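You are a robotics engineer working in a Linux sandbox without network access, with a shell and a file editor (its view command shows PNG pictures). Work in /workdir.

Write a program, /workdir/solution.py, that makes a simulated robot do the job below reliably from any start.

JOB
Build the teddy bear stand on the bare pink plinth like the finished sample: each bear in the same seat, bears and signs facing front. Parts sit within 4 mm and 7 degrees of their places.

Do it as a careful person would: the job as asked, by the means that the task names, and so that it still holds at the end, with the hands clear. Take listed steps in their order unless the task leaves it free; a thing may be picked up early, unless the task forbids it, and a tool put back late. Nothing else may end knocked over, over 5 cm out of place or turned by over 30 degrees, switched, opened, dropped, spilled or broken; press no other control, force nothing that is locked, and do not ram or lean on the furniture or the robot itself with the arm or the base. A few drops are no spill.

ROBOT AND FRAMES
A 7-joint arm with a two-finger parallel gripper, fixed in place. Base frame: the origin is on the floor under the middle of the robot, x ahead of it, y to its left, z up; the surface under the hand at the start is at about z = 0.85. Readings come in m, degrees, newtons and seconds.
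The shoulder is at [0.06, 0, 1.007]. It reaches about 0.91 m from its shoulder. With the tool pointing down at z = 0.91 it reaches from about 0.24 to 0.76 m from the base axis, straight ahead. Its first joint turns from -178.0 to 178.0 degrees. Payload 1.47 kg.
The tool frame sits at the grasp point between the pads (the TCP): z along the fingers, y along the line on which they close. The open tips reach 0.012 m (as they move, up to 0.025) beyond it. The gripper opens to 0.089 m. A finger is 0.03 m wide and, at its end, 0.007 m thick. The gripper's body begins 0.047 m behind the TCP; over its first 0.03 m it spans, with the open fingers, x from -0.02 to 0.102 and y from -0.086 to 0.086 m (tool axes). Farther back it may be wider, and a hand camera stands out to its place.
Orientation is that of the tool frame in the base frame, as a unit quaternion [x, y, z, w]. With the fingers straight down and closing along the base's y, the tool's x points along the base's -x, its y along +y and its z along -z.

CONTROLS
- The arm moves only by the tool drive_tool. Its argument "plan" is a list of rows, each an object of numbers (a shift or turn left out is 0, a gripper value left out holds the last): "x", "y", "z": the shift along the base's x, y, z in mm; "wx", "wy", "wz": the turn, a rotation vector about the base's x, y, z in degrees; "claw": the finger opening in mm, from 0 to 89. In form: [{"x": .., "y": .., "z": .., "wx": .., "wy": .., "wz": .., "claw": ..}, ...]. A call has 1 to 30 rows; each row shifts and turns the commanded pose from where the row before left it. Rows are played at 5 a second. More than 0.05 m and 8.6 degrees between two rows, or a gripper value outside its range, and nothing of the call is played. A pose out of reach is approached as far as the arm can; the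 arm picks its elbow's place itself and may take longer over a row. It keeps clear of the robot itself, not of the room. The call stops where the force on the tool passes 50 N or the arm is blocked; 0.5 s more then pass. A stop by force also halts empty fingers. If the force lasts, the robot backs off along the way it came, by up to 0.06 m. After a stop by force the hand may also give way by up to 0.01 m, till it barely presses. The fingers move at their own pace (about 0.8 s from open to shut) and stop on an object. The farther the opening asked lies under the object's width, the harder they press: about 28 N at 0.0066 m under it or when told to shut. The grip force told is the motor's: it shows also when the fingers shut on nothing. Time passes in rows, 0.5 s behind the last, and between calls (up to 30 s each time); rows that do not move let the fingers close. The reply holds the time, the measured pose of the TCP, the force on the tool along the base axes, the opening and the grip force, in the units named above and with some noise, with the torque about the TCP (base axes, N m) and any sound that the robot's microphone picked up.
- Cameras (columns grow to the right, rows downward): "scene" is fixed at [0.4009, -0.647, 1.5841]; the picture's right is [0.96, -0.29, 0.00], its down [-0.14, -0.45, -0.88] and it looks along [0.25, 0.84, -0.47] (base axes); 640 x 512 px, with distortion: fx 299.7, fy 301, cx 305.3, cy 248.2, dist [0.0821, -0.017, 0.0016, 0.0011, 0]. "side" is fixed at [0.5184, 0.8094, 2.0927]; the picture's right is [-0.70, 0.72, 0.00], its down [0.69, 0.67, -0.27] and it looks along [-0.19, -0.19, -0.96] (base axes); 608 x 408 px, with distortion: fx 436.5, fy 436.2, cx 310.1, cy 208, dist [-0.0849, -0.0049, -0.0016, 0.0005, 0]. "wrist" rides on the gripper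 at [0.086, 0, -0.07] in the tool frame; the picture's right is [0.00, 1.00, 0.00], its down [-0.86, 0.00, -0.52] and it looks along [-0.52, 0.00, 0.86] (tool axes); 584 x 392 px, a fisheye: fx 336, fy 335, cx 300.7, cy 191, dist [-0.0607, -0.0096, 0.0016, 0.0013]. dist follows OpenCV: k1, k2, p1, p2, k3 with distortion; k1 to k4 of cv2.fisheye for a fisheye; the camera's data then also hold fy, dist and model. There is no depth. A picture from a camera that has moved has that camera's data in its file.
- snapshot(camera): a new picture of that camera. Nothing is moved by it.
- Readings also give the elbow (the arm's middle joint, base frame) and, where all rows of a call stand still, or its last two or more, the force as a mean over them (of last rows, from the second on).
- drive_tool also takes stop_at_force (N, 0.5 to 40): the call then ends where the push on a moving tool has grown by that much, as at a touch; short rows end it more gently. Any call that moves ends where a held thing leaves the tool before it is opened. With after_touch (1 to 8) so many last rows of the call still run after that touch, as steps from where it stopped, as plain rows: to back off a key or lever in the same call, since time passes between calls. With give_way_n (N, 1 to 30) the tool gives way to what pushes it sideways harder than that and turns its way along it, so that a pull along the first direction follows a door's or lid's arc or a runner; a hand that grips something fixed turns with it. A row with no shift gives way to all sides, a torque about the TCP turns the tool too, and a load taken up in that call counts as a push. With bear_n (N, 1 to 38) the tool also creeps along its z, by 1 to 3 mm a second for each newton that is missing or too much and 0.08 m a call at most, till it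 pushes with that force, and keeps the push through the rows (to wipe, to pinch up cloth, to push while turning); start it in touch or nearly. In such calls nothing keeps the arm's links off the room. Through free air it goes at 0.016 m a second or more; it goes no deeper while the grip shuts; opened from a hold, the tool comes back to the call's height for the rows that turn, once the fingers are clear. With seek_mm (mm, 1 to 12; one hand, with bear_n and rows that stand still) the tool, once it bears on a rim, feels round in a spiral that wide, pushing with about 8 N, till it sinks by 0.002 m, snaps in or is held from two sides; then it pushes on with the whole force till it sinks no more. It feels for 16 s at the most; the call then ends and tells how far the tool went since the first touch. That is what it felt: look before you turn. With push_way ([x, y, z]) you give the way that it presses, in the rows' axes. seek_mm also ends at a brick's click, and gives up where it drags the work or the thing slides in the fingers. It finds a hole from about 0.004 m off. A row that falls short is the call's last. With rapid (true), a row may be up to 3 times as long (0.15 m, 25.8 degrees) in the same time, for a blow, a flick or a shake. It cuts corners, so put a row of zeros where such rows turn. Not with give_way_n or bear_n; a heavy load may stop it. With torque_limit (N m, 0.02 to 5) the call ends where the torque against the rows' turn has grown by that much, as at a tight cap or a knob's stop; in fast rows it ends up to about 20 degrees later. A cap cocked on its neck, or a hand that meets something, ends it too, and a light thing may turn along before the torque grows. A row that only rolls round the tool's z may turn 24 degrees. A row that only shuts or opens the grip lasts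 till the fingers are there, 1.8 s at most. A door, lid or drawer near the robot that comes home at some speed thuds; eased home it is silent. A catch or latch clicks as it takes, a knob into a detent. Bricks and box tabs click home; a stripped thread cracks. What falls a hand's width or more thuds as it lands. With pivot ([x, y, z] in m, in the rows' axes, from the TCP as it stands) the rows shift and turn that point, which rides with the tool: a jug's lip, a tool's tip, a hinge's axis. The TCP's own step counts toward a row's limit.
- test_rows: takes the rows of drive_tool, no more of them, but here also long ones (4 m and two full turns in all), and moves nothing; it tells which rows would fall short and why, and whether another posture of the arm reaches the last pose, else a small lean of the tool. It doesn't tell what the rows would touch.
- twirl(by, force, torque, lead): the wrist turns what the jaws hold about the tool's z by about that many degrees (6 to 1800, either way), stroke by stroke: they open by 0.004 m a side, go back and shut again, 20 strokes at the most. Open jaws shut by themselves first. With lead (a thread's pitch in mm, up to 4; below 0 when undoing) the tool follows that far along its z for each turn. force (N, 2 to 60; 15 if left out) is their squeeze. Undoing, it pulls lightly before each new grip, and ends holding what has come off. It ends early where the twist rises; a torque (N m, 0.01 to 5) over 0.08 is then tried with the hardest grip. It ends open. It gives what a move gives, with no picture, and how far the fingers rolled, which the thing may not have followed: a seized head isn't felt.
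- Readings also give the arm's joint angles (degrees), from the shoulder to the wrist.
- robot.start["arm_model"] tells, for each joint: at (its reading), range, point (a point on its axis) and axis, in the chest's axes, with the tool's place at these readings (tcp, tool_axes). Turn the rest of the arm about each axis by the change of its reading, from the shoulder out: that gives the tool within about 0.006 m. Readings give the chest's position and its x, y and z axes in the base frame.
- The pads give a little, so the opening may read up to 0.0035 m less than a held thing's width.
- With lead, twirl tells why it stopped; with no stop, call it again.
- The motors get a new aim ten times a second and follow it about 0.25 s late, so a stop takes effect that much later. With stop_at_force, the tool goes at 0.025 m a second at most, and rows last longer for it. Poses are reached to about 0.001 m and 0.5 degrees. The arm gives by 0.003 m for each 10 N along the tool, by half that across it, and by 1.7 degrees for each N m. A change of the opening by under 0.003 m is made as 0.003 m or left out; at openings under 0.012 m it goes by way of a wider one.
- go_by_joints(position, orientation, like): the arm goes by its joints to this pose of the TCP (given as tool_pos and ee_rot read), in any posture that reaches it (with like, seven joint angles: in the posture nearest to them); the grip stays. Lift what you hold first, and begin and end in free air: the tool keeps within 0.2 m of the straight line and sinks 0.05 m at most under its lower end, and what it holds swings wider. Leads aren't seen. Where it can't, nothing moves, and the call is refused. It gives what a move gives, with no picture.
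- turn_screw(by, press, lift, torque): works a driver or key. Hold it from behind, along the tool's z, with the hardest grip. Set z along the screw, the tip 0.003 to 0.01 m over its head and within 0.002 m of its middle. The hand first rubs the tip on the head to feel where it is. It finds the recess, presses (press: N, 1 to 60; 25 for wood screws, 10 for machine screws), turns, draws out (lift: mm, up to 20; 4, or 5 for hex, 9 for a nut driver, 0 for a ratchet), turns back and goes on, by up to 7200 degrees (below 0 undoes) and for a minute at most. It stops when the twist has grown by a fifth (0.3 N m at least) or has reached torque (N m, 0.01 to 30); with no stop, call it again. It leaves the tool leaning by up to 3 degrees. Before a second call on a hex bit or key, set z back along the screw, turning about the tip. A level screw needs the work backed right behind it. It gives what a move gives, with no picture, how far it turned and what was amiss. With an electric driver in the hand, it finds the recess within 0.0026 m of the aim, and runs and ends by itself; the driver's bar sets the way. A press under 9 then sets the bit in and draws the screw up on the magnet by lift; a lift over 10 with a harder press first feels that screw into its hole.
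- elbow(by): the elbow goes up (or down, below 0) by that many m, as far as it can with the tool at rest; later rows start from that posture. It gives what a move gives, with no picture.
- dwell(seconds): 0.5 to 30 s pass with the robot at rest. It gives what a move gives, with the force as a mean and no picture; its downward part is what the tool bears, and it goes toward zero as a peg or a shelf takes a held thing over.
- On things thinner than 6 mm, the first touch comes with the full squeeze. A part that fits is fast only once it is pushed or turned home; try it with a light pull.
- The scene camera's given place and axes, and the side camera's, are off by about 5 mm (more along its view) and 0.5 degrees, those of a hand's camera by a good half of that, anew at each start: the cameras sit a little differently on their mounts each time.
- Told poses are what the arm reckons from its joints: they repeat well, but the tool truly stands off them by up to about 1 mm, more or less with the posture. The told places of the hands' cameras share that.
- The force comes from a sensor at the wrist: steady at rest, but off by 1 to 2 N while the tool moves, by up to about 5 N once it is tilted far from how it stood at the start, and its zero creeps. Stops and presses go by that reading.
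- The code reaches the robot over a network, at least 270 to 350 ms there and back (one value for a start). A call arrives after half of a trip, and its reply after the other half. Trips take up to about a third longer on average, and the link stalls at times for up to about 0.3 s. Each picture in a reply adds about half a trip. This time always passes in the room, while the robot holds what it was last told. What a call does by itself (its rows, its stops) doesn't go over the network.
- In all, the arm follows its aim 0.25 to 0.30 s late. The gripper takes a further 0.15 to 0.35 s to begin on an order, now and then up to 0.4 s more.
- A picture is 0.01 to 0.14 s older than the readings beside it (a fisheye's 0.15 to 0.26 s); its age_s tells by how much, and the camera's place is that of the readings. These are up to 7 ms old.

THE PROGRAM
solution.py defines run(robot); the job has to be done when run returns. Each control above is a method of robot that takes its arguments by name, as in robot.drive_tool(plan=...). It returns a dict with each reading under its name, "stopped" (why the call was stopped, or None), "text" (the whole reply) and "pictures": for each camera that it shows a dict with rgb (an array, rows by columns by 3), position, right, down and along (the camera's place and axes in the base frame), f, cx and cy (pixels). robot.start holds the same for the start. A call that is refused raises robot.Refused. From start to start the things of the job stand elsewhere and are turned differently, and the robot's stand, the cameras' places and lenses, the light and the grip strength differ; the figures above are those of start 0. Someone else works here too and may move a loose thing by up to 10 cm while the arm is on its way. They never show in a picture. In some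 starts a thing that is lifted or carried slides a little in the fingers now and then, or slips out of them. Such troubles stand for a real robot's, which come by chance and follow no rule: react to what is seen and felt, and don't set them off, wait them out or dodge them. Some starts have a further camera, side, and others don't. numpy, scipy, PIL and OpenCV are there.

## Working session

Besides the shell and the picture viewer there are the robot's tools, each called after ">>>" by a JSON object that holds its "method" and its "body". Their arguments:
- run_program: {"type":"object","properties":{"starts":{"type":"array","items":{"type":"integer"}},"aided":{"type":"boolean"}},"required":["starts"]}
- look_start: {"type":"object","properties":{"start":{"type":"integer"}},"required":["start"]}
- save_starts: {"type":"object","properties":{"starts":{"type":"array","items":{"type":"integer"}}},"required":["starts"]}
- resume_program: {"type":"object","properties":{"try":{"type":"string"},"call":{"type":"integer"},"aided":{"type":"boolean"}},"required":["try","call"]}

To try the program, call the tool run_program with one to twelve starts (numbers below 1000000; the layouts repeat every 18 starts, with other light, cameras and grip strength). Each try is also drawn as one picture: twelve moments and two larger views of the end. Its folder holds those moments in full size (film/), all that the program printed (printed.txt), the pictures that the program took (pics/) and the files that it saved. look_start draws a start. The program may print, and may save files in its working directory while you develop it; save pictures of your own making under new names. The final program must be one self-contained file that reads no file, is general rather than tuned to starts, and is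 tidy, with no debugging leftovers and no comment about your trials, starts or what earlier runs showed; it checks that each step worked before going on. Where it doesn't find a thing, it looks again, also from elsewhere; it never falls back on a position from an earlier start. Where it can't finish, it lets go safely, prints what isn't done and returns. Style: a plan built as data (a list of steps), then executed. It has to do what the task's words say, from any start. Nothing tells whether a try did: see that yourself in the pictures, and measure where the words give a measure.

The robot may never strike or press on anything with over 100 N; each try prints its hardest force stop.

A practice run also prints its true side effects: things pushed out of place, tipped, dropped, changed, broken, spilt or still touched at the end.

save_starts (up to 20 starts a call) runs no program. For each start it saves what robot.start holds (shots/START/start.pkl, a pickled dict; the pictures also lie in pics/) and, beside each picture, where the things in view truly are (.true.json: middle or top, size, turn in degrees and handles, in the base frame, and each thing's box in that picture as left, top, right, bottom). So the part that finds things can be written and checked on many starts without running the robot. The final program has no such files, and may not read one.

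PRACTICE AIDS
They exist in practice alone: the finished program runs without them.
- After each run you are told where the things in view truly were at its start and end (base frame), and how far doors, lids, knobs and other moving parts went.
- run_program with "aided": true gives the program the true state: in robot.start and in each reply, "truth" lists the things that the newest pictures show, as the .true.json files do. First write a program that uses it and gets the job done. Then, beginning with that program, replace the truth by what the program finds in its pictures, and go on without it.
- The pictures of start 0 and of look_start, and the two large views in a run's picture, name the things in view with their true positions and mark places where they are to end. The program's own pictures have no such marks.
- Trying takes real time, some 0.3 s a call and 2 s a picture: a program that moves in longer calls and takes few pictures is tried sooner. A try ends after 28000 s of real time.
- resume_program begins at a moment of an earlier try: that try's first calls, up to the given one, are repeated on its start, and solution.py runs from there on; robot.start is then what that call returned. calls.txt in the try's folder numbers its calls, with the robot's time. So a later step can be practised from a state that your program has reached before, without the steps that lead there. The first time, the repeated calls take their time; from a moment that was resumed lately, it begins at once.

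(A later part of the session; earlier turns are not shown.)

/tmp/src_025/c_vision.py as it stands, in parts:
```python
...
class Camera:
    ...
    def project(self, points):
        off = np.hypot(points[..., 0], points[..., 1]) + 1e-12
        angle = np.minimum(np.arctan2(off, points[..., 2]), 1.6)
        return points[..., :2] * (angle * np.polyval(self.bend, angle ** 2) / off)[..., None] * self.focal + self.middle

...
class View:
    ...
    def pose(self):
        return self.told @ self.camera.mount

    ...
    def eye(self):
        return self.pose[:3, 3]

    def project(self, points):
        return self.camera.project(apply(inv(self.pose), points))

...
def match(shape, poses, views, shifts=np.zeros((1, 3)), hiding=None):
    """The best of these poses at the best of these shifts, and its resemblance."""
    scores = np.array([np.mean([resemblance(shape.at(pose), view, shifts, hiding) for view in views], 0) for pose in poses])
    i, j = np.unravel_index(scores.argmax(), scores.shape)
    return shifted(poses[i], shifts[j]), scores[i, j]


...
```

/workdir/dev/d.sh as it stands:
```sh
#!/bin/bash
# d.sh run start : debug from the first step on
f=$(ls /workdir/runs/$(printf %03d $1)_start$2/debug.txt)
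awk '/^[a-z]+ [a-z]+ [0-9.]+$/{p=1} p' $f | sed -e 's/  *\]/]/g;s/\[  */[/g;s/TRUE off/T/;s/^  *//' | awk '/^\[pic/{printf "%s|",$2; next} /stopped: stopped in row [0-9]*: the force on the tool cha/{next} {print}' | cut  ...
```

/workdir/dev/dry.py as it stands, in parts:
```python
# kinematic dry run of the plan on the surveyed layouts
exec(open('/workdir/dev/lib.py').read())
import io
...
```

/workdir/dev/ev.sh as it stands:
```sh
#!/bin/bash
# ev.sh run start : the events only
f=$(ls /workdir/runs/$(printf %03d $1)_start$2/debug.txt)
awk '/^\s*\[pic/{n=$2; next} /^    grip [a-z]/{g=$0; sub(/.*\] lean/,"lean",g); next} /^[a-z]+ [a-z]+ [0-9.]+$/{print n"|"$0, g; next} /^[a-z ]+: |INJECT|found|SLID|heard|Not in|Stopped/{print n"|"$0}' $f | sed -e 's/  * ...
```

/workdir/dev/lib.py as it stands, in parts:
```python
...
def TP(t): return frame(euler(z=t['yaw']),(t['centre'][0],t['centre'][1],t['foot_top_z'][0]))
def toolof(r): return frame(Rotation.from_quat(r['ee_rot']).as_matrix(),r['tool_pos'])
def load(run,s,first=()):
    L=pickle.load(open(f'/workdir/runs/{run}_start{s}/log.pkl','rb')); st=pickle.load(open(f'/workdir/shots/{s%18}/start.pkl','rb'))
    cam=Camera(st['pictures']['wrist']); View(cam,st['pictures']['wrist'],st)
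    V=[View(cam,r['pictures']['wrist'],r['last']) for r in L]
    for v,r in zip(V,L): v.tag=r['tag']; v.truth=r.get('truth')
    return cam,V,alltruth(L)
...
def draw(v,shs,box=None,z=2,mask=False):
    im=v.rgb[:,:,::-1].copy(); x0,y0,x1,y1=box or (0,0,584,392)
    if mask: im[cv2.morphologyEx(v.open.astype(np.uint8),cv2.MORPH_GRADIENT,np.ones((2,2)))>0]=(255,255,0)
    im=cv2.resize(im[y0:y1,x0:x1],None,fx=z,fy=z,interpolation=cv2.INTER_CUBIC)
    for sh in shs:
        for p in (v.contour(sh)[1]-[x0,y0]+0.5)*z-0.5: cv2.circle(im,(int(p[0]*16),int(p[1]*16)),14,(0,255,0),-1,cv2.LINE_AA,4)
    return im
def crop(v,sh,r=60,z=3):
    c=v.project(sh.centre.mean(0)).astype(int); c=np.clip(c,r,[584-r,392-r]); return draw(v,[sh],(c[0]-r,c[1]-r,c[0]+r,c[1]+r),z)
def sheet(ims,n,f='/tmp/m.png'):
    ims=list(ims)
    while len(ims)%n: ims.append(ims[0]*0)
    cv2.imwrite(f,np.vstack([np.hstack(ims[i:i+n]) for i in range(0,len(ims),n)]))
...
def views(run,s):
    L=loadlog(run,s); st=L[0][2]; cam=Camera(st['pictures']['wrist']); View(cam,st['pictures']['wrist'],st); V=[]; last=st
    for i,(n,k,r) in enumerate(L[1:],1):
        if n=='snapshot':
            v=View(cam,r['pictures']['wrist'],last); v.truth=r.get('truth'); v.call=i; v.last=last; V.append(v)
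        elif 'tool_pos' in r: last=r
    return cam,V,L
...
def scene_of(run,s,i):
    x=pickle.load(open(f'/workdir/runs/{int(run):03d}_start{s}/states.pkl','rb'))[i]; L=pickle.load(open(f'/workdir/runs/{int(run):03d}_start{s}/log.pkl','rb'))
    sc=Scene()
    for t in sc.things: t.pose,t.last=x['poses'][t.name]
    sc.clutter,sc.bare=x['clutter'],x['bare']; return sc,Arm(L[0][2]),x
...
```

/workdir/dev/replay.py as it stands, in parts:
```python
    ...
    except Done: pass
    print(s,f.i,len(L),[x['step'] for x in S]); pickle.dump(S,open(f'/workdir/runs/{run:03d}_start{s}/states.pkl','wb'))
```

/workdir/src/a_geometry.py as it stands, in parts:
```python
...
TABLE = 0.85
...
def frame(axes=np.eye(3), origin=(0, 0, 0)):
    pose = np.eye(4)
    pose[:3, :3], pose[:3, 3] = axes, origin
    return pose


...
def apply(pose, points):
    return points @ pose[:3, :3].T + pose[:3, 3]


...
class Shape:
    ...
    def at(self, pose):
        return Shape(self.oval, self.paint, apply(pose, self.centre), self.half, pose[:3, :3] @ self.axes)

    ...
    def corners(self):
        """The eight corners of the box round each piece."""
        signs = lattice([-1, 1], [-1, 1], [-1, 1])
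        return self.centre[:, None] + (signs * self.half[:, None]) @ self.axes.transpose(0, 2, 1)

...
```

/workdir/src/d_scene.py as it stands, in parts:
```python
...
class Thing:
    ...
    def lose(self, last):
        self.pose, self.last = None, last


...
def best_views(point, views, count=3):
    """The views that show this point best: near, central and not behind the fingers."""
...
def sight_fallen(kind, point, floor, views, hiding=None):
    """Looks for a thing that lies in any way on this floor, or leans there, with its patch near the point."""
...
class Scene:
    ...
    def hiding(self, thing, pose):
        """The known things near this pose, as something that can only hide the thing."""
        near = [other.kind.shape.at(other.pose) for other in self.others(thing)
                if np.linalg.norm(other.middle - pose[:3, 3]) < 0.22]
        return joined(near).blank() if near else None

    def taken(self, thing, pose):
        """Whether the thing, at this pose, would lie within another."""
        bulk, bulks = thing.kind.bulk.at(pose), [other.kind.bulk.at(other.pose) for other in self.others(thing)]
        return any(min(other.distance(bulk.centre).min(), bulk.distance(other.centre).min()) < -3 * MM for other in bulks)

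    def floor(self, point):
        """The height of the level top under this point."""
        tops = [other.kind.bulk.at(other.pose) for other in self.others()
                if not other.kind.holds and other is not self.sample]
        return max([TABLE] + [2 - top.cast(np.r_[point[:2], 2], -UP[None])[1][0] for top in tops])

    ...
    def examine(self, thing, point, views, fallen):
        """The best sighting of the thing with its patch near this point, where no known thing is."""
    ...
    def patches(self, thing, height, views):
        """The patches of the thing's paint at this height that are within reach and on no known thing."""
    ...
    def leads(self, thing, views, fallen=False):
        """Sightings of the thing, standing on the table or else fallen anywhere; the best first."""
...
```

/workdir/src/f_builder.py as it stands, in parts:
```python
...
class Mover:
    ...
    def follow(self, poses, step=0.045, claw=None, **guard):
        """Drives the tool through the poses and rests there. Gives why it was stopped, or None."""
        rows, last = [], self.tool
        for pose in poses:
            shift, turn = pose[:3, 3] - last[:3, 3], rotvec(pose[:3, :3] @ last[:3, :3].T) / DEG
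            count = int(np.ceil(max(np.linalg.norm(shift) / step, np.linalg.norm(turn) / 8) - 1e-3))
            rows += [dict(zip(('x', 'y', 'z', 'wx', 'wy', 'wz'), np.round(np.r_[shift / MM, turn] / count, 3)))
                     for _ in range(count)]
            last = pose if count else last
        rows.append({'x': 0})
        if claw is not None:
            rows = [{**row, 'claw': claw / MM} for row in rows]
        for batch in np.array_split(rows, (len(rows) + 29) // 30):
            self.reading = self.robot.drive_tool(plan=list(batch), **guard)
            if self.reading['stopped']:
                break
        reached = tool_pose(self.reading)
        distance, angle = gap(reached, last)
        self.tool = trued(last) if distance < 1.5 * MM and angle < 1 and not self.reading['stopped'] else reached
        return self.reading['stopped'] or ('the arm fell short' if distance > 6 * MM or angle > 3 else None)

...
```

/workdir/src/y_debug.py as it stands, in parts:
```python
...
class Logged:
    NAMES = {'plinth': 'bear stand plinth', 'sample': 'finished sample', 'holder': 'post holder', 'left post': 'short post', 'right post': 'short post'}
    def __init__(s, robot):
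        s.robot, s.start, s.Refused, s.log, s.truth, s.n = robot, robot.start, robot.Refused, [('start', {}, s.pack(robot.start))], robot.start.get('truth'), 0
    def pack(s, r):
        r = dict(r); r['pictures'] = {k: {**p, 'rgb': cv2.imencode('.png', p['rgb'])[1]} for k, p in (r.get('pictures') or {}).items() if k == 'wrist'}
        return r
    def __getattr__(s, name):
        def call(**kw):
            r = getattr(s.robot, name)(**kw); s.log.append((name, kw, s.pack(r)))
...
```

```bash
cd /workdir && for s in 10 13; do echo "=== $s"; dev/ev.sh 28 $s | grep -v 'final look' | awk '/INJECT|heard|: /{p=6} p>0{print; p--}' | head -60; done
```

```text
=== 10
33|INJECT drop sale sign 11 22
33|sale sign: the held thing left the tool
73| found sale sign 0.28 0.42 T [-137. -244.7 26.3] yaw -104.2 tilt 90
76| found heart sign 0.65 0.64 T [198.7 -316.2 -82.7] yaw 76.5 tilt 4
76|right post 476.0 lean [16, 16] w 0.02 roll [11, 90] [0.358 0.307 0.858] True
79|INJECT drop right post 15 29
79| [call 258 ['heard: thud']]
79|right post: the held thing left the tool
87| found right post 0.54 0.82 T [0.6 -0.7 -0.2] yaw -0.2 tilt 0
87|right post 584.9 lean [-8, -8] w 0.02 roll [-35, -1] [0.358 0.307 0.858] True
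94|long step 619.0 lean [8, 8] w 0.058 roll [45, 78] [0.298 0.368 0.921] True
96|long step: stopped in row 12: the force on the tool changed by as much as was asked
99|long step 655.0 lean [8, 8] w 0.058 roll [-136, -102] [0.298 0.368 0.921] True
102|long step: the long step has moved
105|long step 690.3 lean [32, 32] w 0.058 roll [44, 78] [0.298 0.368 0.921] True
111|long step: nothing bears the long step
112| held 0.21 0.17 | 0.28 0.67 SLID [-1.3 0.2 -3.1] [0. 10.7 -0.1] T [51.9 -53.4 -14.8] yaw 0.2 tilt 12
117|long step 758.1 lean [-16, -16] w 0.058 roll [43, 78] [0.298 0.369 0.921] True
118|long step: the long step is not where it was
121|long step 778.3 lean [-24, -24] w 0.058 roll [-136, -102] [0.298 0.369 0.921] True
123|long step: the long step is not as it was
126|long step 808.9 lean [40, 40] w 0.058 roll [-137, -103] [0.298 0.369 0.921] True
129|long step: the long step has moved
132|long step 844.5 lean [8, 8] w 0.058 roll [46, 81] [0.298 0.369 0.921] True
140|long step: nothing bears the long step
146|long step 918.2 lean [-32, -32] w 0.058 roll [43, 77] [0.298 0.368 0.921] True
158|long step: the long step is not seen where it was put
232| found heart sign 0.42 0.46 T [-0. 1.2 0.4] yaw 0.8 tilt 4
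279|heart sign 1765.0 lean [0, 0] w 0.004 roll [41, 69] [0.276 0.487 0.858] True
286|yellow bear 1798.0 lean [0, 0] w 0.0423 roll [-4, -14] [0.253 0.323 0.876] True
293|red bear 1833.1 lean [8, 8] w 0.0423 roll [38, -25] [0.197 0.38 0.876] True
300|purple bear 1871.5 lean [0, 0] w 0.0423 roll [-14, -2] [0.31 0.267 0.876] True
337|tall post: the tall post is not as it was
364| found left post 0.24 0.78 T [373. -46.8 -52.5] yaw 24.7 tilt 0
364|tall post 2243.1 lean [24, 24] w 0.02 roll [-57, -11] [0.342 0.412 0.858] True
372| held 0.58 0.66 | 0.55 0.81 SLID [1. 1.7 0.5] [0.7 3.4 0.5] T [2.3 -0.1 -0.5] yaw -0.3 tilt 2
373| held 0.56 0.55 | 0.55 0.78 SLID [-1.2 2.1 2.8] [1.6 5.7 1.2] T [2.6 0.9 -3.1] yaw -0.5 tilt 4
374| held 0.55 0.75 | 0.61 0.87 SLID [-6.5 0.9 7.6] [2.4 8.2 0.6] T [0.3 0.5 -9.9] yaw 0.8 tilt 6
379|tall post: the tall post is not seen where it was put
382| found tall post 0.47 0.92 T [0.1 -0.8 -1.] yaw 11.4 tilt 105
382|tall post 2333.2 lean [1, 16] w 0.0198 roll [-13, 33] [0.41 0.434 0.86] False
387|tall post: something is under the tall post
392| found tall post 0.49 0.84 T [0.7 -0.4 0.1] yaw 0.8 tilt 90
392|tall post 2490.3 lean [-24, 66] w 0.0202 roll [37, 24] [-0.02 0.57 0.85] True
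394|tall post: the tall post is not as it was
397|tall post 2532.6 lean [-24, 66] w 0.0202 roll [37, 24] [-0.02 0.57 0.85] True
399|tall post: the tall post is not as it was
402|tall post 2576.3 lean [-24, 66] w 0.0202 roll [37, 24] [-0.02 0.57 0.85] True
404|tall post: the tall post is not as it was
407|tall post 2620.2 lean [-24, 66] w 0.0202 roll [37, 24] [-0.02 0.57 0.85] True
409|tall post: the tall post is not as it was
412|tall post 2664.4 lean [-24, 66] w 0.0202 roll [37, 24] [-0.02 0.57 0.85] True
414|tall post: the tall post is not as it was
417|tall post 2709.5 lean [-24, 66] w 0.0202 roll [37, 24] [-0.02 0.57 0.85] True
419|tall post: the tall post is not as it was
422|tall post 2755.2 lean [-24, 66] w 0.0202 roll [37, 24] [-0.02 0.57 0.85] True
424|tall post: the tall post is not as it was
465| found left post 0.39 0.87 T [170.6 103. -32.4] yaw -44.0 tilt 4
555|left post 3546.7 lean [32, 64] w 0.02 roll [34, -114] [0.238 0.428 0.858] True
556|left post: the left post is not where it was
=== 13
34|INJECT drop right post 33 34
34|right post: the held thing left the tool
51| found right post 0.41 0.7 T [0.1 0.8 0.8] yaw -0.2 tilt 0
51|long step 327.5 lean [8, 8] w 0.058 roll [41, 72] [0.292 0.438 0.922] True
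61|yellow bear 376.2 lean [8, 8] w 0.0423 roll [-80, -21] [0.245 0.394 0.877] True
68|red bear 413.7 lean [8, 8] w 0.0423 roll [24, -30] [0.19 0.452 0.877] True
75|purple bear 451.2 lean [8, 8] w 0.0423 roll [-5, -10] [0.301 0.337 0.877] True
113|INJECT drop sale sign 9 27
113| [call 357 ['heard: thud']]
113|sale sign: the held thing left the tool
187| found heart sign 0.24 0.45 T [-1.1 -0.5 0.5] yaw 0.4 tilt 0
217|heart sign 1386.7 lean [8, 8] w 0.004 roll [53, 65] [0.271 0.557 0.859] True
219|heart sign: stopped in row 12: the force on the tool changed by as much as was asked
261| found sale sign 0.35 0.48 T [9.4 -1.8 -17.8] yaw -3.6 tilt 0
261|brown bear 1699.8 lean [8, 8] w 0.0423 roll [32, -16] [0.336 0.481 0.989] True
264|INJECT drop brown bear 15 22
264| [call 827 ['heard: thud']]
264|brown bear: the held thing left the tool
278| found brown bear 0.54 0.58 T [-47.5 418.4 -106.7] yaw 168.5 tilt 0
278|sale sign 1829.9 lean [0, 0] w 0.004 roll [46, 84] [0.41 0.413 0.859] True
280|sale sign: stopped in row 10: the force on the tool changed by as much as was asked
322| found heart sign 0.3 0.53 T [-0.8 -0.6 0.5] yaw 0.6 tilt 0
364| found sale sign 0.26 0.44 T [-16.5 -73.2 -102.5] yaw -177.1 tilt 0
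499| found heart sign 0.27 0.43 T [-0.5 -0.3 0.6] yaw 0.2 tilt 0
538| found brown bear 0.44 0.41 T [-2. -1.1 -2.5] yaw -4.4 tilt 98
601| found sale sign 0.27 0.47 T [-16.1 -78.5 -111.1] yaw 8.0 tilt 0
603|heart sign: the heart sign is not as it was
636| found sale sign 0.27 0.44 T [-251.8 103.2 -111.1] yaw -177.9 tilt 6
840| found sale sign 0.27 0.42 T [-251.8 102.9 -110.1] yaw -172.5 tilt 6
879| found brown bear 0.41 0.43 T [-59.2 403.5 -65.8] yaw -149.0 tilt 0
927| found brown bear 0.45 0.39 T [-1.9 -0.8 -1.8] yaw -0.9 tilt 98
972| found sale sign 0.27 0.42 T [-253. 103.5 -115.] yaw -160.3 tilt 6
1017|Not in place: sale sign, heart sign, brown bear.
```

```bash
cd /workdir && for s in 4 6 9 14; do echo == $s; dev/d.sh 28 $s | grep -A12 '^[a-z]* bear [0-9.]*$' | grep '^[a-z]* bear [0-9.]*$\|^grip 0\|: ' | tr '\n' ' ' | sed 's/\([a-z]* bear [0-9]\)/\n\1/g' | cut -c1-150; echo; done; python - <<'E'
import json
T=json.load(open('/workdir/shots/0/pics/000_side.true.json'))
print([t for t in T['things'] if 'pocket' in t['name']][0])
E
```

```text
== 4

yellow bear 257.1 grip 0.0431 0.0423 26.2 [-0.4, 0.5, 0.3] 
red bear 296.3 grip 0.0431 0.0423 27.2 [-0.5, 0.2, 0.3] 
purple bear 335.0 grip 0.0431 0.0423 26.7 [-1.0, 0.7, 0.1] 
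purple bear 379.3 grip 0.0431 0.0423 27.0 [-0.7, 0.6, 0.1] 
pink bear 413.8 pink bear: the pink bear is not as it was 
pink bear 445.6 grip 0.0431 0.0423 26.9 [-0.6, 0.6, 2.3] pink bear: the held thing left the tool 
pink bear 794.6 grip 0.0367 0.0373 26.6 [-0.5, 0.5, -0.2] [call 391 stopped: stopped in row 14: the held thing left the to] [call 391 ['heard: thud']]
pink bear 1084.0 grip 0.0375 0.0381 27.4 [-1.1, 0.1, 0.6] 
pink bear 1146.0 pink bear: the pink bear has moved 
pink bear 1277.2 grip 0.0605 0.0597 26.6 [-0.5, 0.9, 2.6] [call 582 stopped: stopped in row 20: the held thing left the to] pink bear: stopped in row 
white bear 1647.7 grip 0.0431 0.0423 26.3 [-1.3, 0.2, 0.4] 
brown bear 2264.0 grip 0.0431 0.0423 26.5 [-1.9, 0.4, 0.2] 

== 6

yellow bear 760.9 grip 0.0432 0.0423 28.3 [-1.1, -1.4, 0.4] 
red bear 798.0 grip 0.0432 0.0423 27.7 [-0.7, -1.3, 0.2] 
purple bear 841.2 grip 0.0432 0.0423 27.8 [-0.7, -1.2, 0.5] 
pink bear 875.8 grip 0.0432 0.0423 27.7 [-0.8, -1.3, 0.6] [call 420 stopped: stopped in row 5: the held thing left the too] pink bear: stopped in row 
white bear 1238.7 grip 0.0432 0.0423 27.8 [-0.5, -0.8, 0.3] 
brown bear 1436.0 grip 0.0432 0.0423 27.6 [-0.8, -1.1, 0.3] brown bear: the held thing left the tool 
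brown bear 1527.7 grip 0.036 0.0372 28.1 [-1.1, -1.1, 0.3] 
red bear 2186.7 grip 0.0432 0.0423 27.7 [-0.7, -1.2, 0.3] 

== 9

yellow bear 229.4 grip 0.0432 0.0423 27.6 [0.0, -0.1, 2.6] 
red bear 265.3 grip 0.0432 0.0423 28.1 [0.0, -0.3, 0.3] 
purple bear 303.4 grip 0.0432 0.0423 27.7 [-0.2, -0.1, 2.7] 
pink bear 338.7 grip 0.0432 0.0423 27.4 [-0.2, -0.4, 0.2] pink bear: the held thing left the tool 
pink bear 399.5 grip 0.0504 0.0605 28.2 [-0.3, -0.3, 2.8] pink bear: the fingers did not close on the pink bear as they should 
pink bear 467.4 grip 0.0504 0.0605 26.9 [0.0, 0.2, 2.5] pink bear: the fingers did not close on the pink bear as they should 
pink bear 537.7 grip 0.0499 0.0605 28.0 [-0.2, 0.0, 0.3] pink bear: the fingers did not close on the pink bear as they should 
pink bear 605.4 grip 0.0504 0.0605 28.0 [-0.2, 0.1, 2.6] pink bear: the fingers did not close on the pink bear as they should 
pink bear 674.6 grip 0.0499 0.0608 27.3 [-0.3, 0.9, 2.8] pink bear: the fingers did not close on the pink bear as they should 
pink bear 742.6 grip 0.0355 0.0374 27.8 [0.0, -0.1, 0.0] 
pink bear 805.1 grip 0.036 0.0409 28.1 [0.5, -0.6, 0.1] 
pink bear 845.4 grip 0.0432 0.0423 28.0 [0.0, 0.3, 0.5] 
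white bear 880.5 grip 0.0432 0.0423 28.0 [-0.1, 0.1, 0.0] 
brown bear 1298.9 grip 0.0432 0.0423 27.3 [0.0, 0.4, 2.4] 

== 14

yellow bear 330.0 grip 0.0432 0.0423 22.8 [-0.5, 0.6, 0.6] 
red bear 385.4 grip 0.0432 0.0423 22.8 [0.7, -0.3, -0.1] [call 207 ['heard: thud']] red bear: the held thing left the tool 
purple bear 710.9 grip 0.0344 0.0353 23.1 [0.3, -0.1, 0.5] 
red bear 770.5 grip 0.0592 0.0537 23.1 [0.3, -0.4, 0.5] red bear: nothing bears the red bear 
red bear 1131.5 grip 0.0432 0.0535 22.6 [0.0, -0.7, 3.4] red bear: the fingers did not close on the red bear as they should 
red bear 1203.1 grip 0.0348 0.0381 22.6 [0.0, -0.4, 0.2] 
red bear 1275.3 grip 0.0432 0.0423 23.2 [-0.1, 0.9, 0.4] 
brown bear 1542.9 grip 0.0432 0.0423 22.8 [0.2, -0.4, 1.4] 

{'name': 'pocket bear', 'centre': [0.538, 0.075, 0.887], 'size': [0.056, 0.056, 0.073], 'yaw': -31.0, 'tilt': 0, 'foot_top_z': [0.85, 0.923], 'box': [116, 148, 139, 168]}
```

```bash
cd /workdir && cat > /tmp/t.py <<'E'
exec(open('/workdir/dev/lib.py').read())
import re
for s in (4,6,9,10,13,14):
    L=pickle.load(open(f'runs/028_start{s}/log.pkl','rb')); T=[r.get('truth') or [] for n,k,r in L if n=='snapshot']
    n=0
    for l in open(f'runs/028_start{s}/debug.txt'):
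        m=re.match(r'\s*\[pic (\d+)',l)
        if m: n=int(m[1])
        m=re.match(r'(INJECT drop (\w+ \w+)|(\w+ \w+): stopped in row \d+: the held)',l)
        if m:
            name=m[2] or m[3]; tn='pocket bear' if 'bear' in name else 'short post' if name in('left post','right post') else name
            before=[t for ts in T[:n+1] for t in ts]; seen=[]
            for i in range(n+1,min(n+12,len(T))):
                for t in T[i]:
                    if not any(o['name']==t['name'] and np.linalg.norm(np.subtract(o['centre'],t['centre']))<.004 and abs(o.get('tilt',0)-t.get('tilt',0))<5 for o in before+seen) : seen.append(t); print(s,n,name,'-> pic',i,t['name'],t['centre'],t.get('yaw'),'tilt',t.get('tilt'),t['foot_top_z'])
E
python /tmp/t.py
```

```text
4 79 pink bear -> pic 80 pocket bear [0.519, 0.295, 0.872] -50.0 tilt 97 [0.829, 0.915]
4 123 pink bear -> pic 124 pocket bear [0.542, 0.174, 0.872] -93.0 tilt 98 [0.829, 0.915]
4 183 pink bear -> pic 184 pocket bear [0.623, 0.219, 0.872] -116.0 tilt 97 [0.829, 0.915]
4 242 heart sign -> pic 243 heart sign [0.285, 0.505, 0.938] -41.0 tilt 0 [0.858, 1.019]
4 289 tall post -> pic 290 tall post [0.225, 0.526, 0.914] -38.0 tilt 0 [0.85, 0.979]
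4 289 tall post -> pic 298 tall post [0.356, 0.433, 0.975] -40.0 tilt 0 [0.911, 1.04]
4 289 tall post -> pic 300 tall post [0.356, 0.433, 0.944] -40.0 tilt 0 [0.879, 1.008]
6 32 right post -> pic 33 short post [0.482, 0.296, 0.895] -52.0 tilt 0 [0.858, 0.932]Traceback (most recent call last):
  File "/tmp/t.py", line 15, in <module>
    if not any(o['name']==t['name'] and np.linalg.norm(np.subtract(o['centre'],t['centre']))<.004 and abs(o.get('tilt',0)-t.get('tilt',0))<5 for o in before+seen) : seen.append(t); print(s,n,name,'-> pic',i,t['name'],t['centre'],t.get('yaw'),'tilt',t.get('tilt'),t['foot_top_z'])
                                                                                                                                                                                                                                                                       ~^^^^^^^^^^^^^^
KeyError: 'foot_top_z'
```

```bash
cd /workdir && sed -i "s/,t\['foot_top_z'\])/)/; s/min(n+12,len(T))/min(n+7,len(T))/" /tmp/t.py && python /tmp/t.py
```

```text
4 79 pink bear -> pic 80 pocket bear [0.519, 0.295, 0.872] -50.0 tilt 97
4 123 pink bear -> pic 124 pocket bear [0.542, 0.174, 0.872] -93.0 tilt 98
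4 183 pink bear -> pic 184 pocket bear [0.623, 0.219, 0.872] -116.0 tilt 97
4 242 heart sign -> pic 243 heart sign [0.285, 0.505, 0.938] -41.0 tilt 0
4 289 tall post -> pic 290 tall post [0.225, 0.526, 0.914] -38.0 tilt 0
6 32 right post -> pic 33 short post [0.482, 0.296, 0.895] -52.0 tilt 0
6 32 right post -> pic 37 big teddy bear [0.647, 0.718, 0.961] None tilt None
6 53 heart sign -> pic 54 heart sign [0.37, 0.451, 0.882] -39.0 tilt 90
6 131 pink bear -> pic 132 pocket bear [0.623, 0.254, 0.872] 23.0 tilt 100
6 197 brown bear -> pic 198 pocket bear [0.655, 0.031, 0.887] 95.0 tilt 0
9 66 pink bear -> pic 67 pocket bear [0.686, 0.245, 0.872] -38.0 tilt 97
9 66 pink bear -> pic 67 little teddy bear [0.78, 0.275, 0.907] None tilt None
9 135 tall post -> pic 136 tall post [0.233, 0.558, 0.938] -62.0 tilt 0
9 135 tall post -> pic 137 tall post [0.228, 0.563, 0.939] -62.0 tilt 6
9 135 tall post -> pic 138 tall post [0.225, 0.574, 0.884] 40.0 tilt 90
9 170 square step -> pic 171 square step [0.638, 0.18, 0.856] -56.0 tilt 0
10 33 sale sign -> pic 34 sale sign [0.399, 0.498, 0.856] -123.0 tilt 90
10 33 sale sign -> pic 36 heart sign [0.197, 0.559, 0.936] -64.0 tilt 4
10 79 right post -> pic 80 short post [0.294, 0.524, 0.887] -149.0 tilt 0
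10 79 right post -> pic 82 little teddy bear [0.209, 0.755, 0.904] None tilt None
13 34 right post -> pic 35 short post [0.351, 0.377, 0.895] 134.0 tilt 0
13 113 sale sign -> pic 114 sale sign [0.206, 0.615, 0.961] -49.0 tilt 0
13 264 brown bear -> pic 265 pocket bear [0.501, 0.453, 0.872] -54.0 tilt 98
13 264 brown bear -> pic 270 little teddy bear [0.542, 0.499, 0.907] None tilt None
14 29 right post -> pic 30 short post [0.136, 0.508, 0.887] -136.0 tilt 0
14 29 right post -> pic 32 short post [0.113, 0.529, 0.86] -133.0 tilt 90
14 63 red bear -> pic 64 pocket bear [0.574, 0.346, 0.878] -160.0 tilt 80
14 175 square step -> pic 176 square step [0.692, 0.055, 0.856] -53.0 tilt 0
```

```bash
cd /workdir && cat > /tmp/t.py <<'E'
exec(open('/workdir/dev/lib.py').read())
ims=[]
for s,ix in ((6,(54,55,56)),(10,(34,35,36)),(13,(114,115,116)),(14,(30,31,32))):
    L=pickle.load(open(f'runs/028_start{s}/log.pkl','rb')); P=[r['pictures']['wrist']['rgb'] for n,k,r in L if n=='snapshot']
    ims+=[cv2.putText(cv2.resize(cv2.imdecode(P[i],1)[:,:,::-1],None,fx=.85,fy=.85),f'{s}/{i}',(5,20),0,.7,(0,255,255),2) for i in ix]
sheet(ims,3)
E
python /tmp/t.py
```

```text
(no output)
```

View /tmp/m.png

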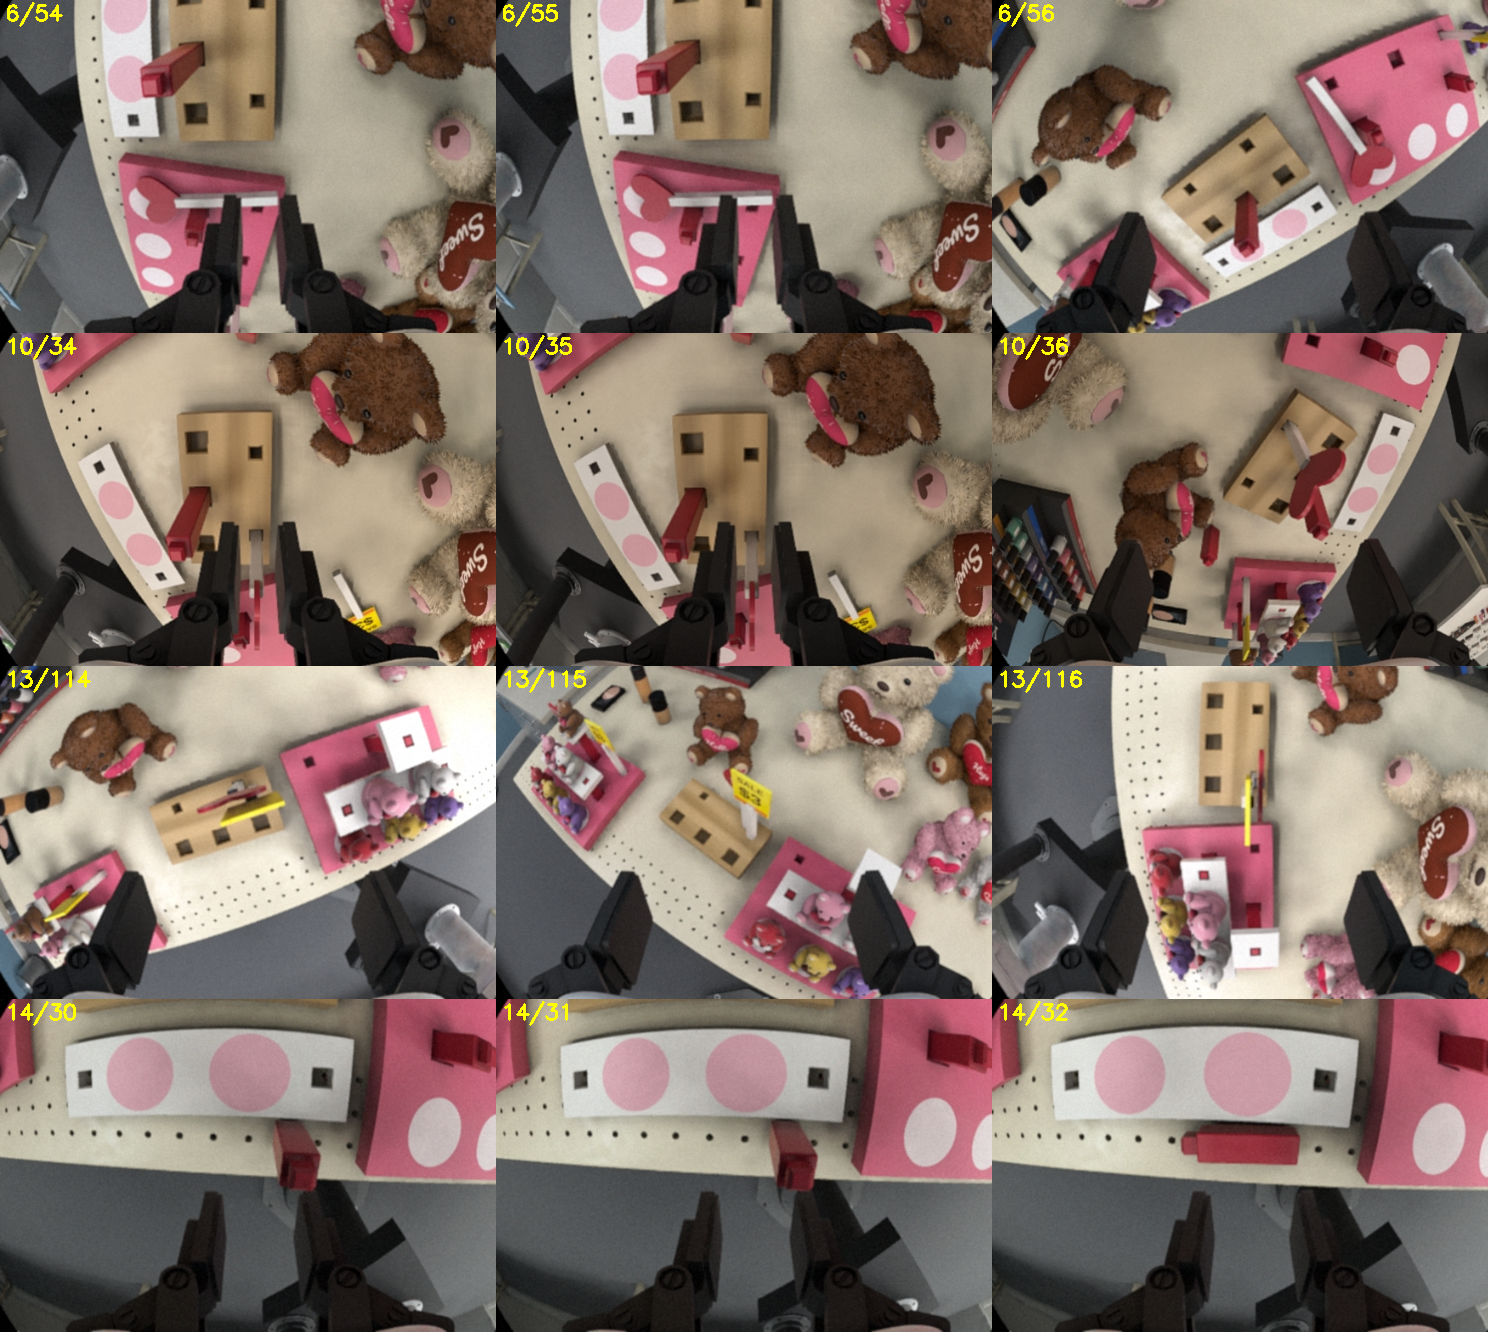

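```bash
cd /workdir && cat > dev/drops.py <<'E'
# collects drop cases: (run,start,name,scene before, look-round views, true entry)
exec(open('/workdir/dev/lib.py').read())
import re,io
def tname(name): return 'pocket bear' if 'bear' in name else 'short post' if name in('left post','right post') else name
def cases(run,s):
    cam,V,L=views(run,s); S=pickle.load(open(f'/workdir/runs/{run:03d}_start{s}/states.pkl','rb')); n=0
    for l in open(f'/workdir/runs/{run:03d}_start{s}/debug.txt'):
        m=re.match(r'\s*\[pic (\d+)',l)
        if m: n=int(m[1])
        m=re.match(r'(INJECT drop (\w+ \w+)|(\w+ \w+): stopped in row \d+: the held)',l)
        if not m: continue
        name=m[2] or m[3]; i=max(k for k,x in enumerate(S) if x['call']<=V[n].call); sc,arm,x=scene_of(run,s,i); cam.mount=x['mount']
        high=[k for k in range(n+1,min(n+9,len(V))) if V[k].tool[2,3]>1.115 and V[k].last['opening']>.08][:3]
        before=[t for v in V[:n+1] for t in v.truth or []]
        new=[t for k in range(high[0],min(high[0]+12,len(V))) for t in V[k].truth or [] if t['name']==tname(name) and not any(o['name']==t['name'] and np.linalg.norm(np.subtract(o['centre'],t['centre']))<.004 for o in before)]
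        drop=[r for k,(nm,kw,r) in enumerate(L) if k>V[n].call and nm=='drive_tool' and (r['stopped'] or ('claw' in kw['plan'][0] and kw['plan'][0]['claw']>0))][0]
        th=sc.parts[name]; th.lose(frame(th.pose[:3,:3] if th.pose is not None else np.eye(3),np.array(drop['tool_pos'])-th.kind.middle))
        yield dict(tag=f'{run}/{s}/{n}',name=name,scene=sc,arm=arm,thing=th,views=[V[k] for k in high],V=V,ix=high,true=new[0] if new else None)
def off(thing,pose,t):
    c=apply(pose,np.array([0,0,thing.kind.bulk.corners()[...,2].max()/2])); return round(np.linalg.norm(c-t['centre'])*1000,1) if t else -1
RUNS=[(27,7),(28,4),(28,6),(28,9),(28,10),(28,13),(28,14)]
if sys.argv[0].endswith('drops.py'):
  for run,s in RUNS[int(sys.argv[1])::2]:
    for c in cases(run,s):
        t=time.time()
        with contextlib.redirect_stdout(io.StringIO()): ls=c['scene'].leads(c['thing'],c['views'],fallen=True)
        print(c['tag'],c['name'],c['ix'],'true tilt',c['true'] and c['true']['tilt'],[(round(float(x.colour),2),round(float(x.outline),2),float(off(c['thing'],x.pose,c['true'])),round(np.degrees(np.arccos(x.pose[2,2]*.99999)))) for x in ls[:4]],round(time.time()-t),'s',flush=True)
E
(python dev/drops.py 0 > /tmp/a.txt 2>&1 & python dev/drops.py 1 > /tmp/b.txt 2>&1; wait); cat /tmp/a.txt /tmp/b.txt
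```

```text
27/7/97 tall post [98, 99, 100] true tilt 67 [(0.38, 0.81, 1.6, 68)] 4 s
28/6/32 right post [35, 36, 37] true tilt 0 [(0.41, 0.4, 353.7, 106), (0.39, 0.4, 0.9, 2), (0.38, 0.4, 11.4, 107), (0.38, 0.4, 5.7, 1)] 12 s
28/6/53 heart sign [56, 57, 58] true tilt 90 [(0.31, 0.37, 235.5, 95), (0.36, 0.32, 261.7, 79), (0.28, 0.3, 126.8, 76), (0.21, 0.33, 251.5, 89)] 37 s
28/6/131 pink bear [132, 133, 134] true tilt 100 [(0.42, 0.47, 230.9, 94), (0.39, 0.47, 255.2, 112), (0.51, 0.41, 1.8, 102), (0.51, 0.41, 1.8, 102)] 35 s
28/6/197 brown bear [200, 201, 202] true tilt 0 [(0.56, 0.7, 0.9, 0)] 4 s
28/10/33 sale sign [36, 37, 38] true tilt 90 [(0.32, 0.4, 275.4, 55)] 5 s
28/10/79 right post [82, 83, 84] true tilt 0 [(0.69, 0.4, 44.2, 77), (0.67, 0.4, 39.0, 77), (0.67, 0.4, 4.8, 72), (0.66, 0.4, 15.6, 74)] 7 s
28/14/29 right post [33, 34, 35] true tilt 90 [(0.34, 0.59, 1.7, 88), (0.34, 0.58, 1.8, 88), (0.34, 0.57, 1.8, 88), (0.25, 0.54, 327.0, 76)] 12 s
28/14/63 red bear [66, 67, 68] true tilt 80 [(0.43, 0.5, 3.3, 80), (0.43, 0.49, 3.4, 80), (0.24, 0.3, 148.9, 71)] 21 s
28/14/175 square step [179, 180, 181] true tilt 0 [(0.6, 0.99, 0.9, 1)] 2 s
28/4/79 pink bear [82, 83, 84] true tilt 97 [(0.52, 0.51, 2.2, 100), (0.52, 0.51, 2.1, 100), (0.26, 0.53, 179.8, 115), (0.3, 0.49, 152.2, 132)] 38 s
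28/4/123 pink bear [124, 125, 126] true tilt 98 [(0.48, 0.52, 1.4, 98), (0.48, 0.52, 1.4, 98), (0.4, 0.55, 311.1, 115), (0.34, 0.52, 347.2, 22)] 44 s
28/4/183 pink bear [184, 185, 186] true tilt 97 [(0.59, 0.49, 2.4, 101), (0.59, 0.49, 2.4, 101), (0.32, 0.51, 209.6, 23), (0.47, 0.4, 312.3, 108)] 34 s
28/4/242 heart sign [245, 246, 247] true tilt 0 [(0.19, 0.39, 169.4, 87), (0.2, 0.38, 173.7, 88), (0.29, 0.32, 239.3, 125), (0.2, 0.34, 359.5, 72)] 31 s
28/4/289 tall post [292, 293, 294] true tilt 0 [(0.52, 0.77, 1.5, 0)] 1 s
28/9/66 pink bear [69, 70, 71] true tilt 97 [(0.54, 0.54, 1.8, 97)] 5 s
28/9/135 tall post [138, 139, 140] true tilt 90 [(0.52, 0.82, 0.7, 90)] 2 s
28/9/170 square step [174, 175, 176] true tilt 0 [(0.4, 0.8, 2.1, 0)] 1 s
28/13/34 right post [37, 38, 39] true tilt 0 [] 6 s
28/13/113 sale sign [114, 115, 116] true tilt 0 [(0.31, 0.4, 131.0, 93), (0.32, 0.39, 130.0, 96), (0.33, 0.23, 74.9, 74), (0.3, 0.21, 94.4, 62)] 11 s
28/13/264 brown bear [267, 268, 269] true tilt 98 [(0.51, 0.45, 3.6, 104), (0.51, 0.41, 3.4, 103)] 12 s
```

```bash
cd /workdir && cat > /tmp/t.py <<'E'
exec(open('/workdir/dev/drops.py').read())
ims=[]
for run,s,ix,p in ((28,6,(54,56,57,58,59,60),(.37,.451,.882)),(28,10,(34,37,38,39,40,41),(.399,.498,.856))):
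    cam,V,L=views(run,s)
    for i in ix:
        v=V[i]; c=np.clip(v.project(np.array(p)).astype(int),80,[504,312]); ims.append(cv2.putText(draw(v,[],(c[0]-80,c[1]-80,c[0]+80,c[1]+80),2.5),f'{s}/{i}',(5,20),0,.7,(0,255,255),2))
sheet(ims,4)
E
python /tmp/t.py
```

```text
(no output)
```

View /tmp/m.png

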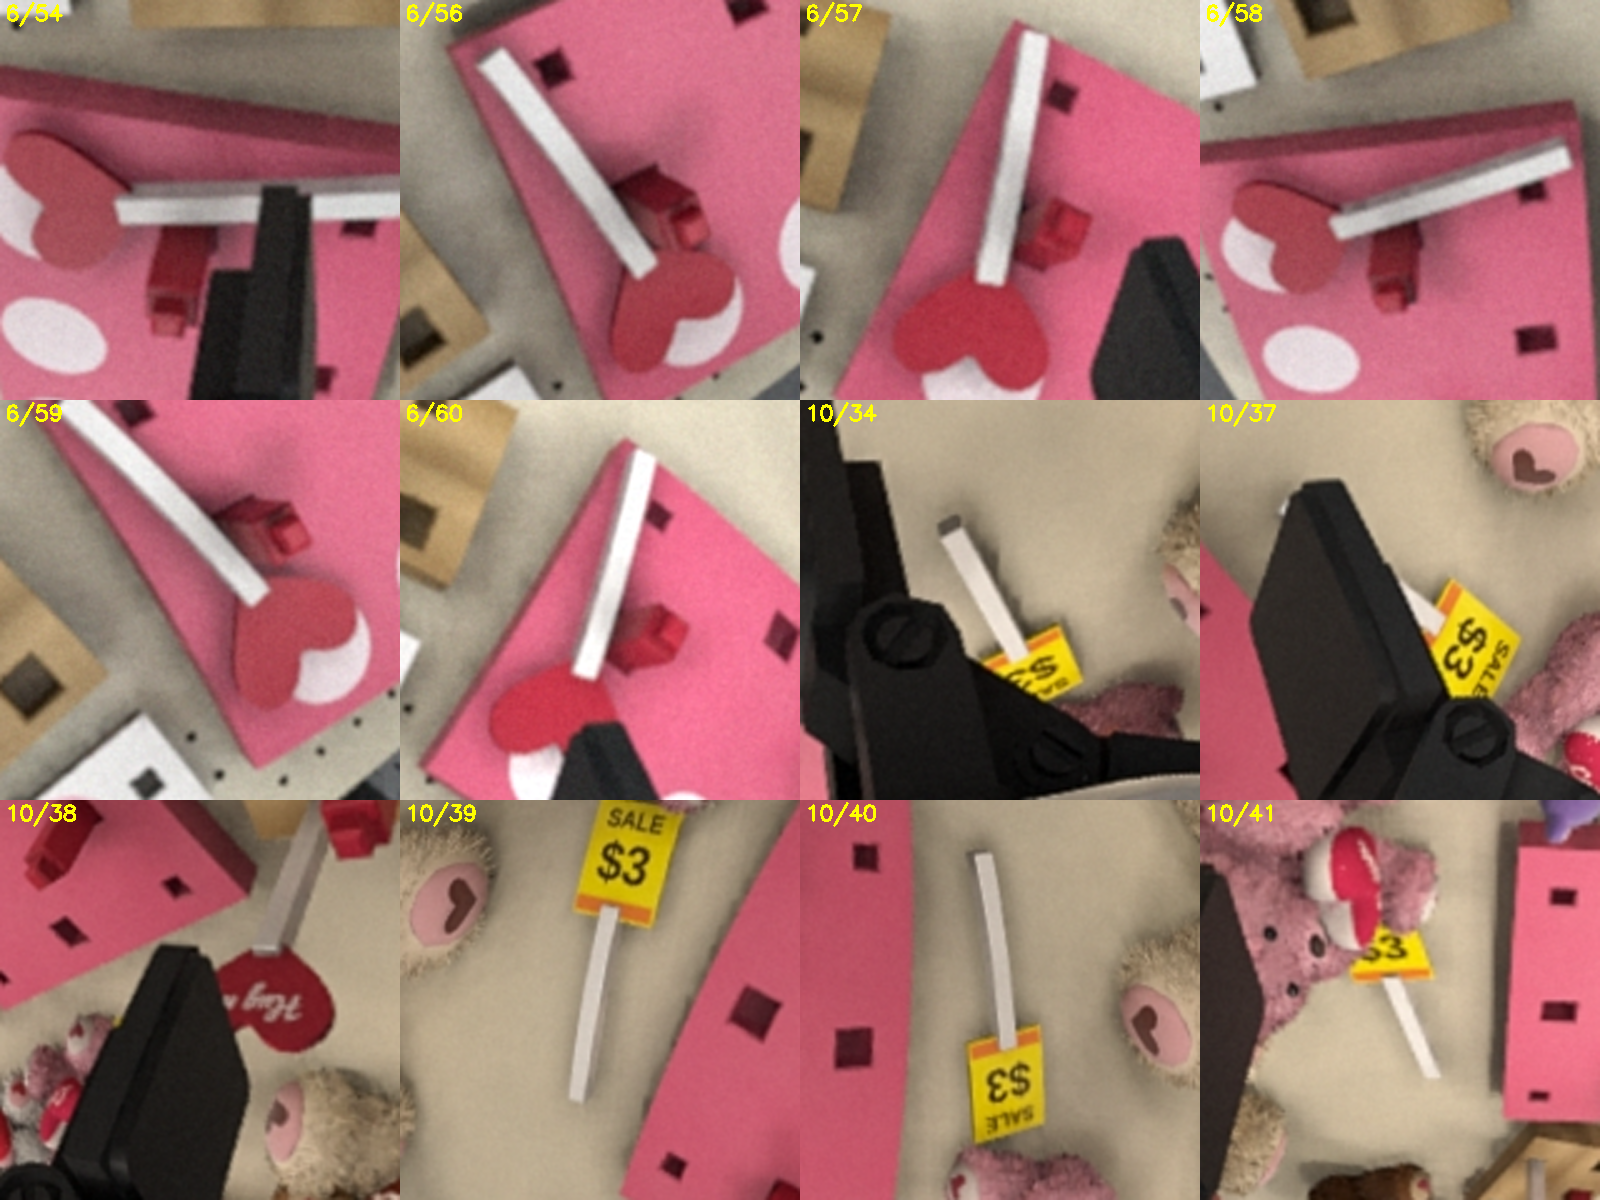

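```bash
cd /workdir && cat > /tmp/t.py <<'E'
exec(open('/workdir/dev/drops.py').read())
ims=[]
for run,s,ix in ((28,6,(56,57,58)),(28,10,(39,40,41))):
    c=[c for c in cases(run,s) if 'sign' in c['name']][0]; sc,th=c['scene'],c['thing']; k=th.kind; W=[c['V'][i] for i in ix]
    print([ (r[2,:3].round(2),apply(r,k.middle)[2].round(4)) for r in k.rests])
    tc=np.array(c['true']['centre'])
    for fl in (TABLE,.876):
        P=sc.patches(th,fl+.009,W); print(fl,[(p.round(3),round(np.linalg.norm(p-tc),3),sc.floor(p).round(3)) for p in P[:10]])
    p=min(sc.patches(th,tc[2],W),key=lambda p:np.linalg.norm(p-tc)); print(p)
    seen=sc.examine(th,p,W,True); print(off(th,seen.pose,c['true']) if seen.outline else None)
    s2=sight_fallen(k,p,sc.floor(p),best_views(p,W),sc.hiding(th,frame(origin=p))); print(s2.colour,s2.outline,off(th,s2.pose,c['true']),sc.taken(th,s2.pose))
    ims+=[crop(v,k.shape.at(s2.pose),90,2.5) for v in W]
sheet(ims,3)
E
python /tmp/t.py
```

```text
[(array([0., 1., 0.]), np.float64(0.0057)), (array([-0., -1.,  0.]), np.float64(0.0061)), (array([0.98, 0.  , 0.19]), np.float64(0.027)), (array([-0.98,  0.  ,  0.19]), np.float64(0.0271))]Traceback (most recent call last):
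  File "/tmp/t.py", line 8, in <module>
    P=sc.patches(th,fl+.009,W); print(fl,[(p.round(3),round(np.linalg.norm(p-tc),3),sc.floor(p).round(3)) for p in P[:10]])
                                                                                    ^^^^^^^^^^^^^^^^^
AttributeError: 'float' object has no attribute 'round'
```

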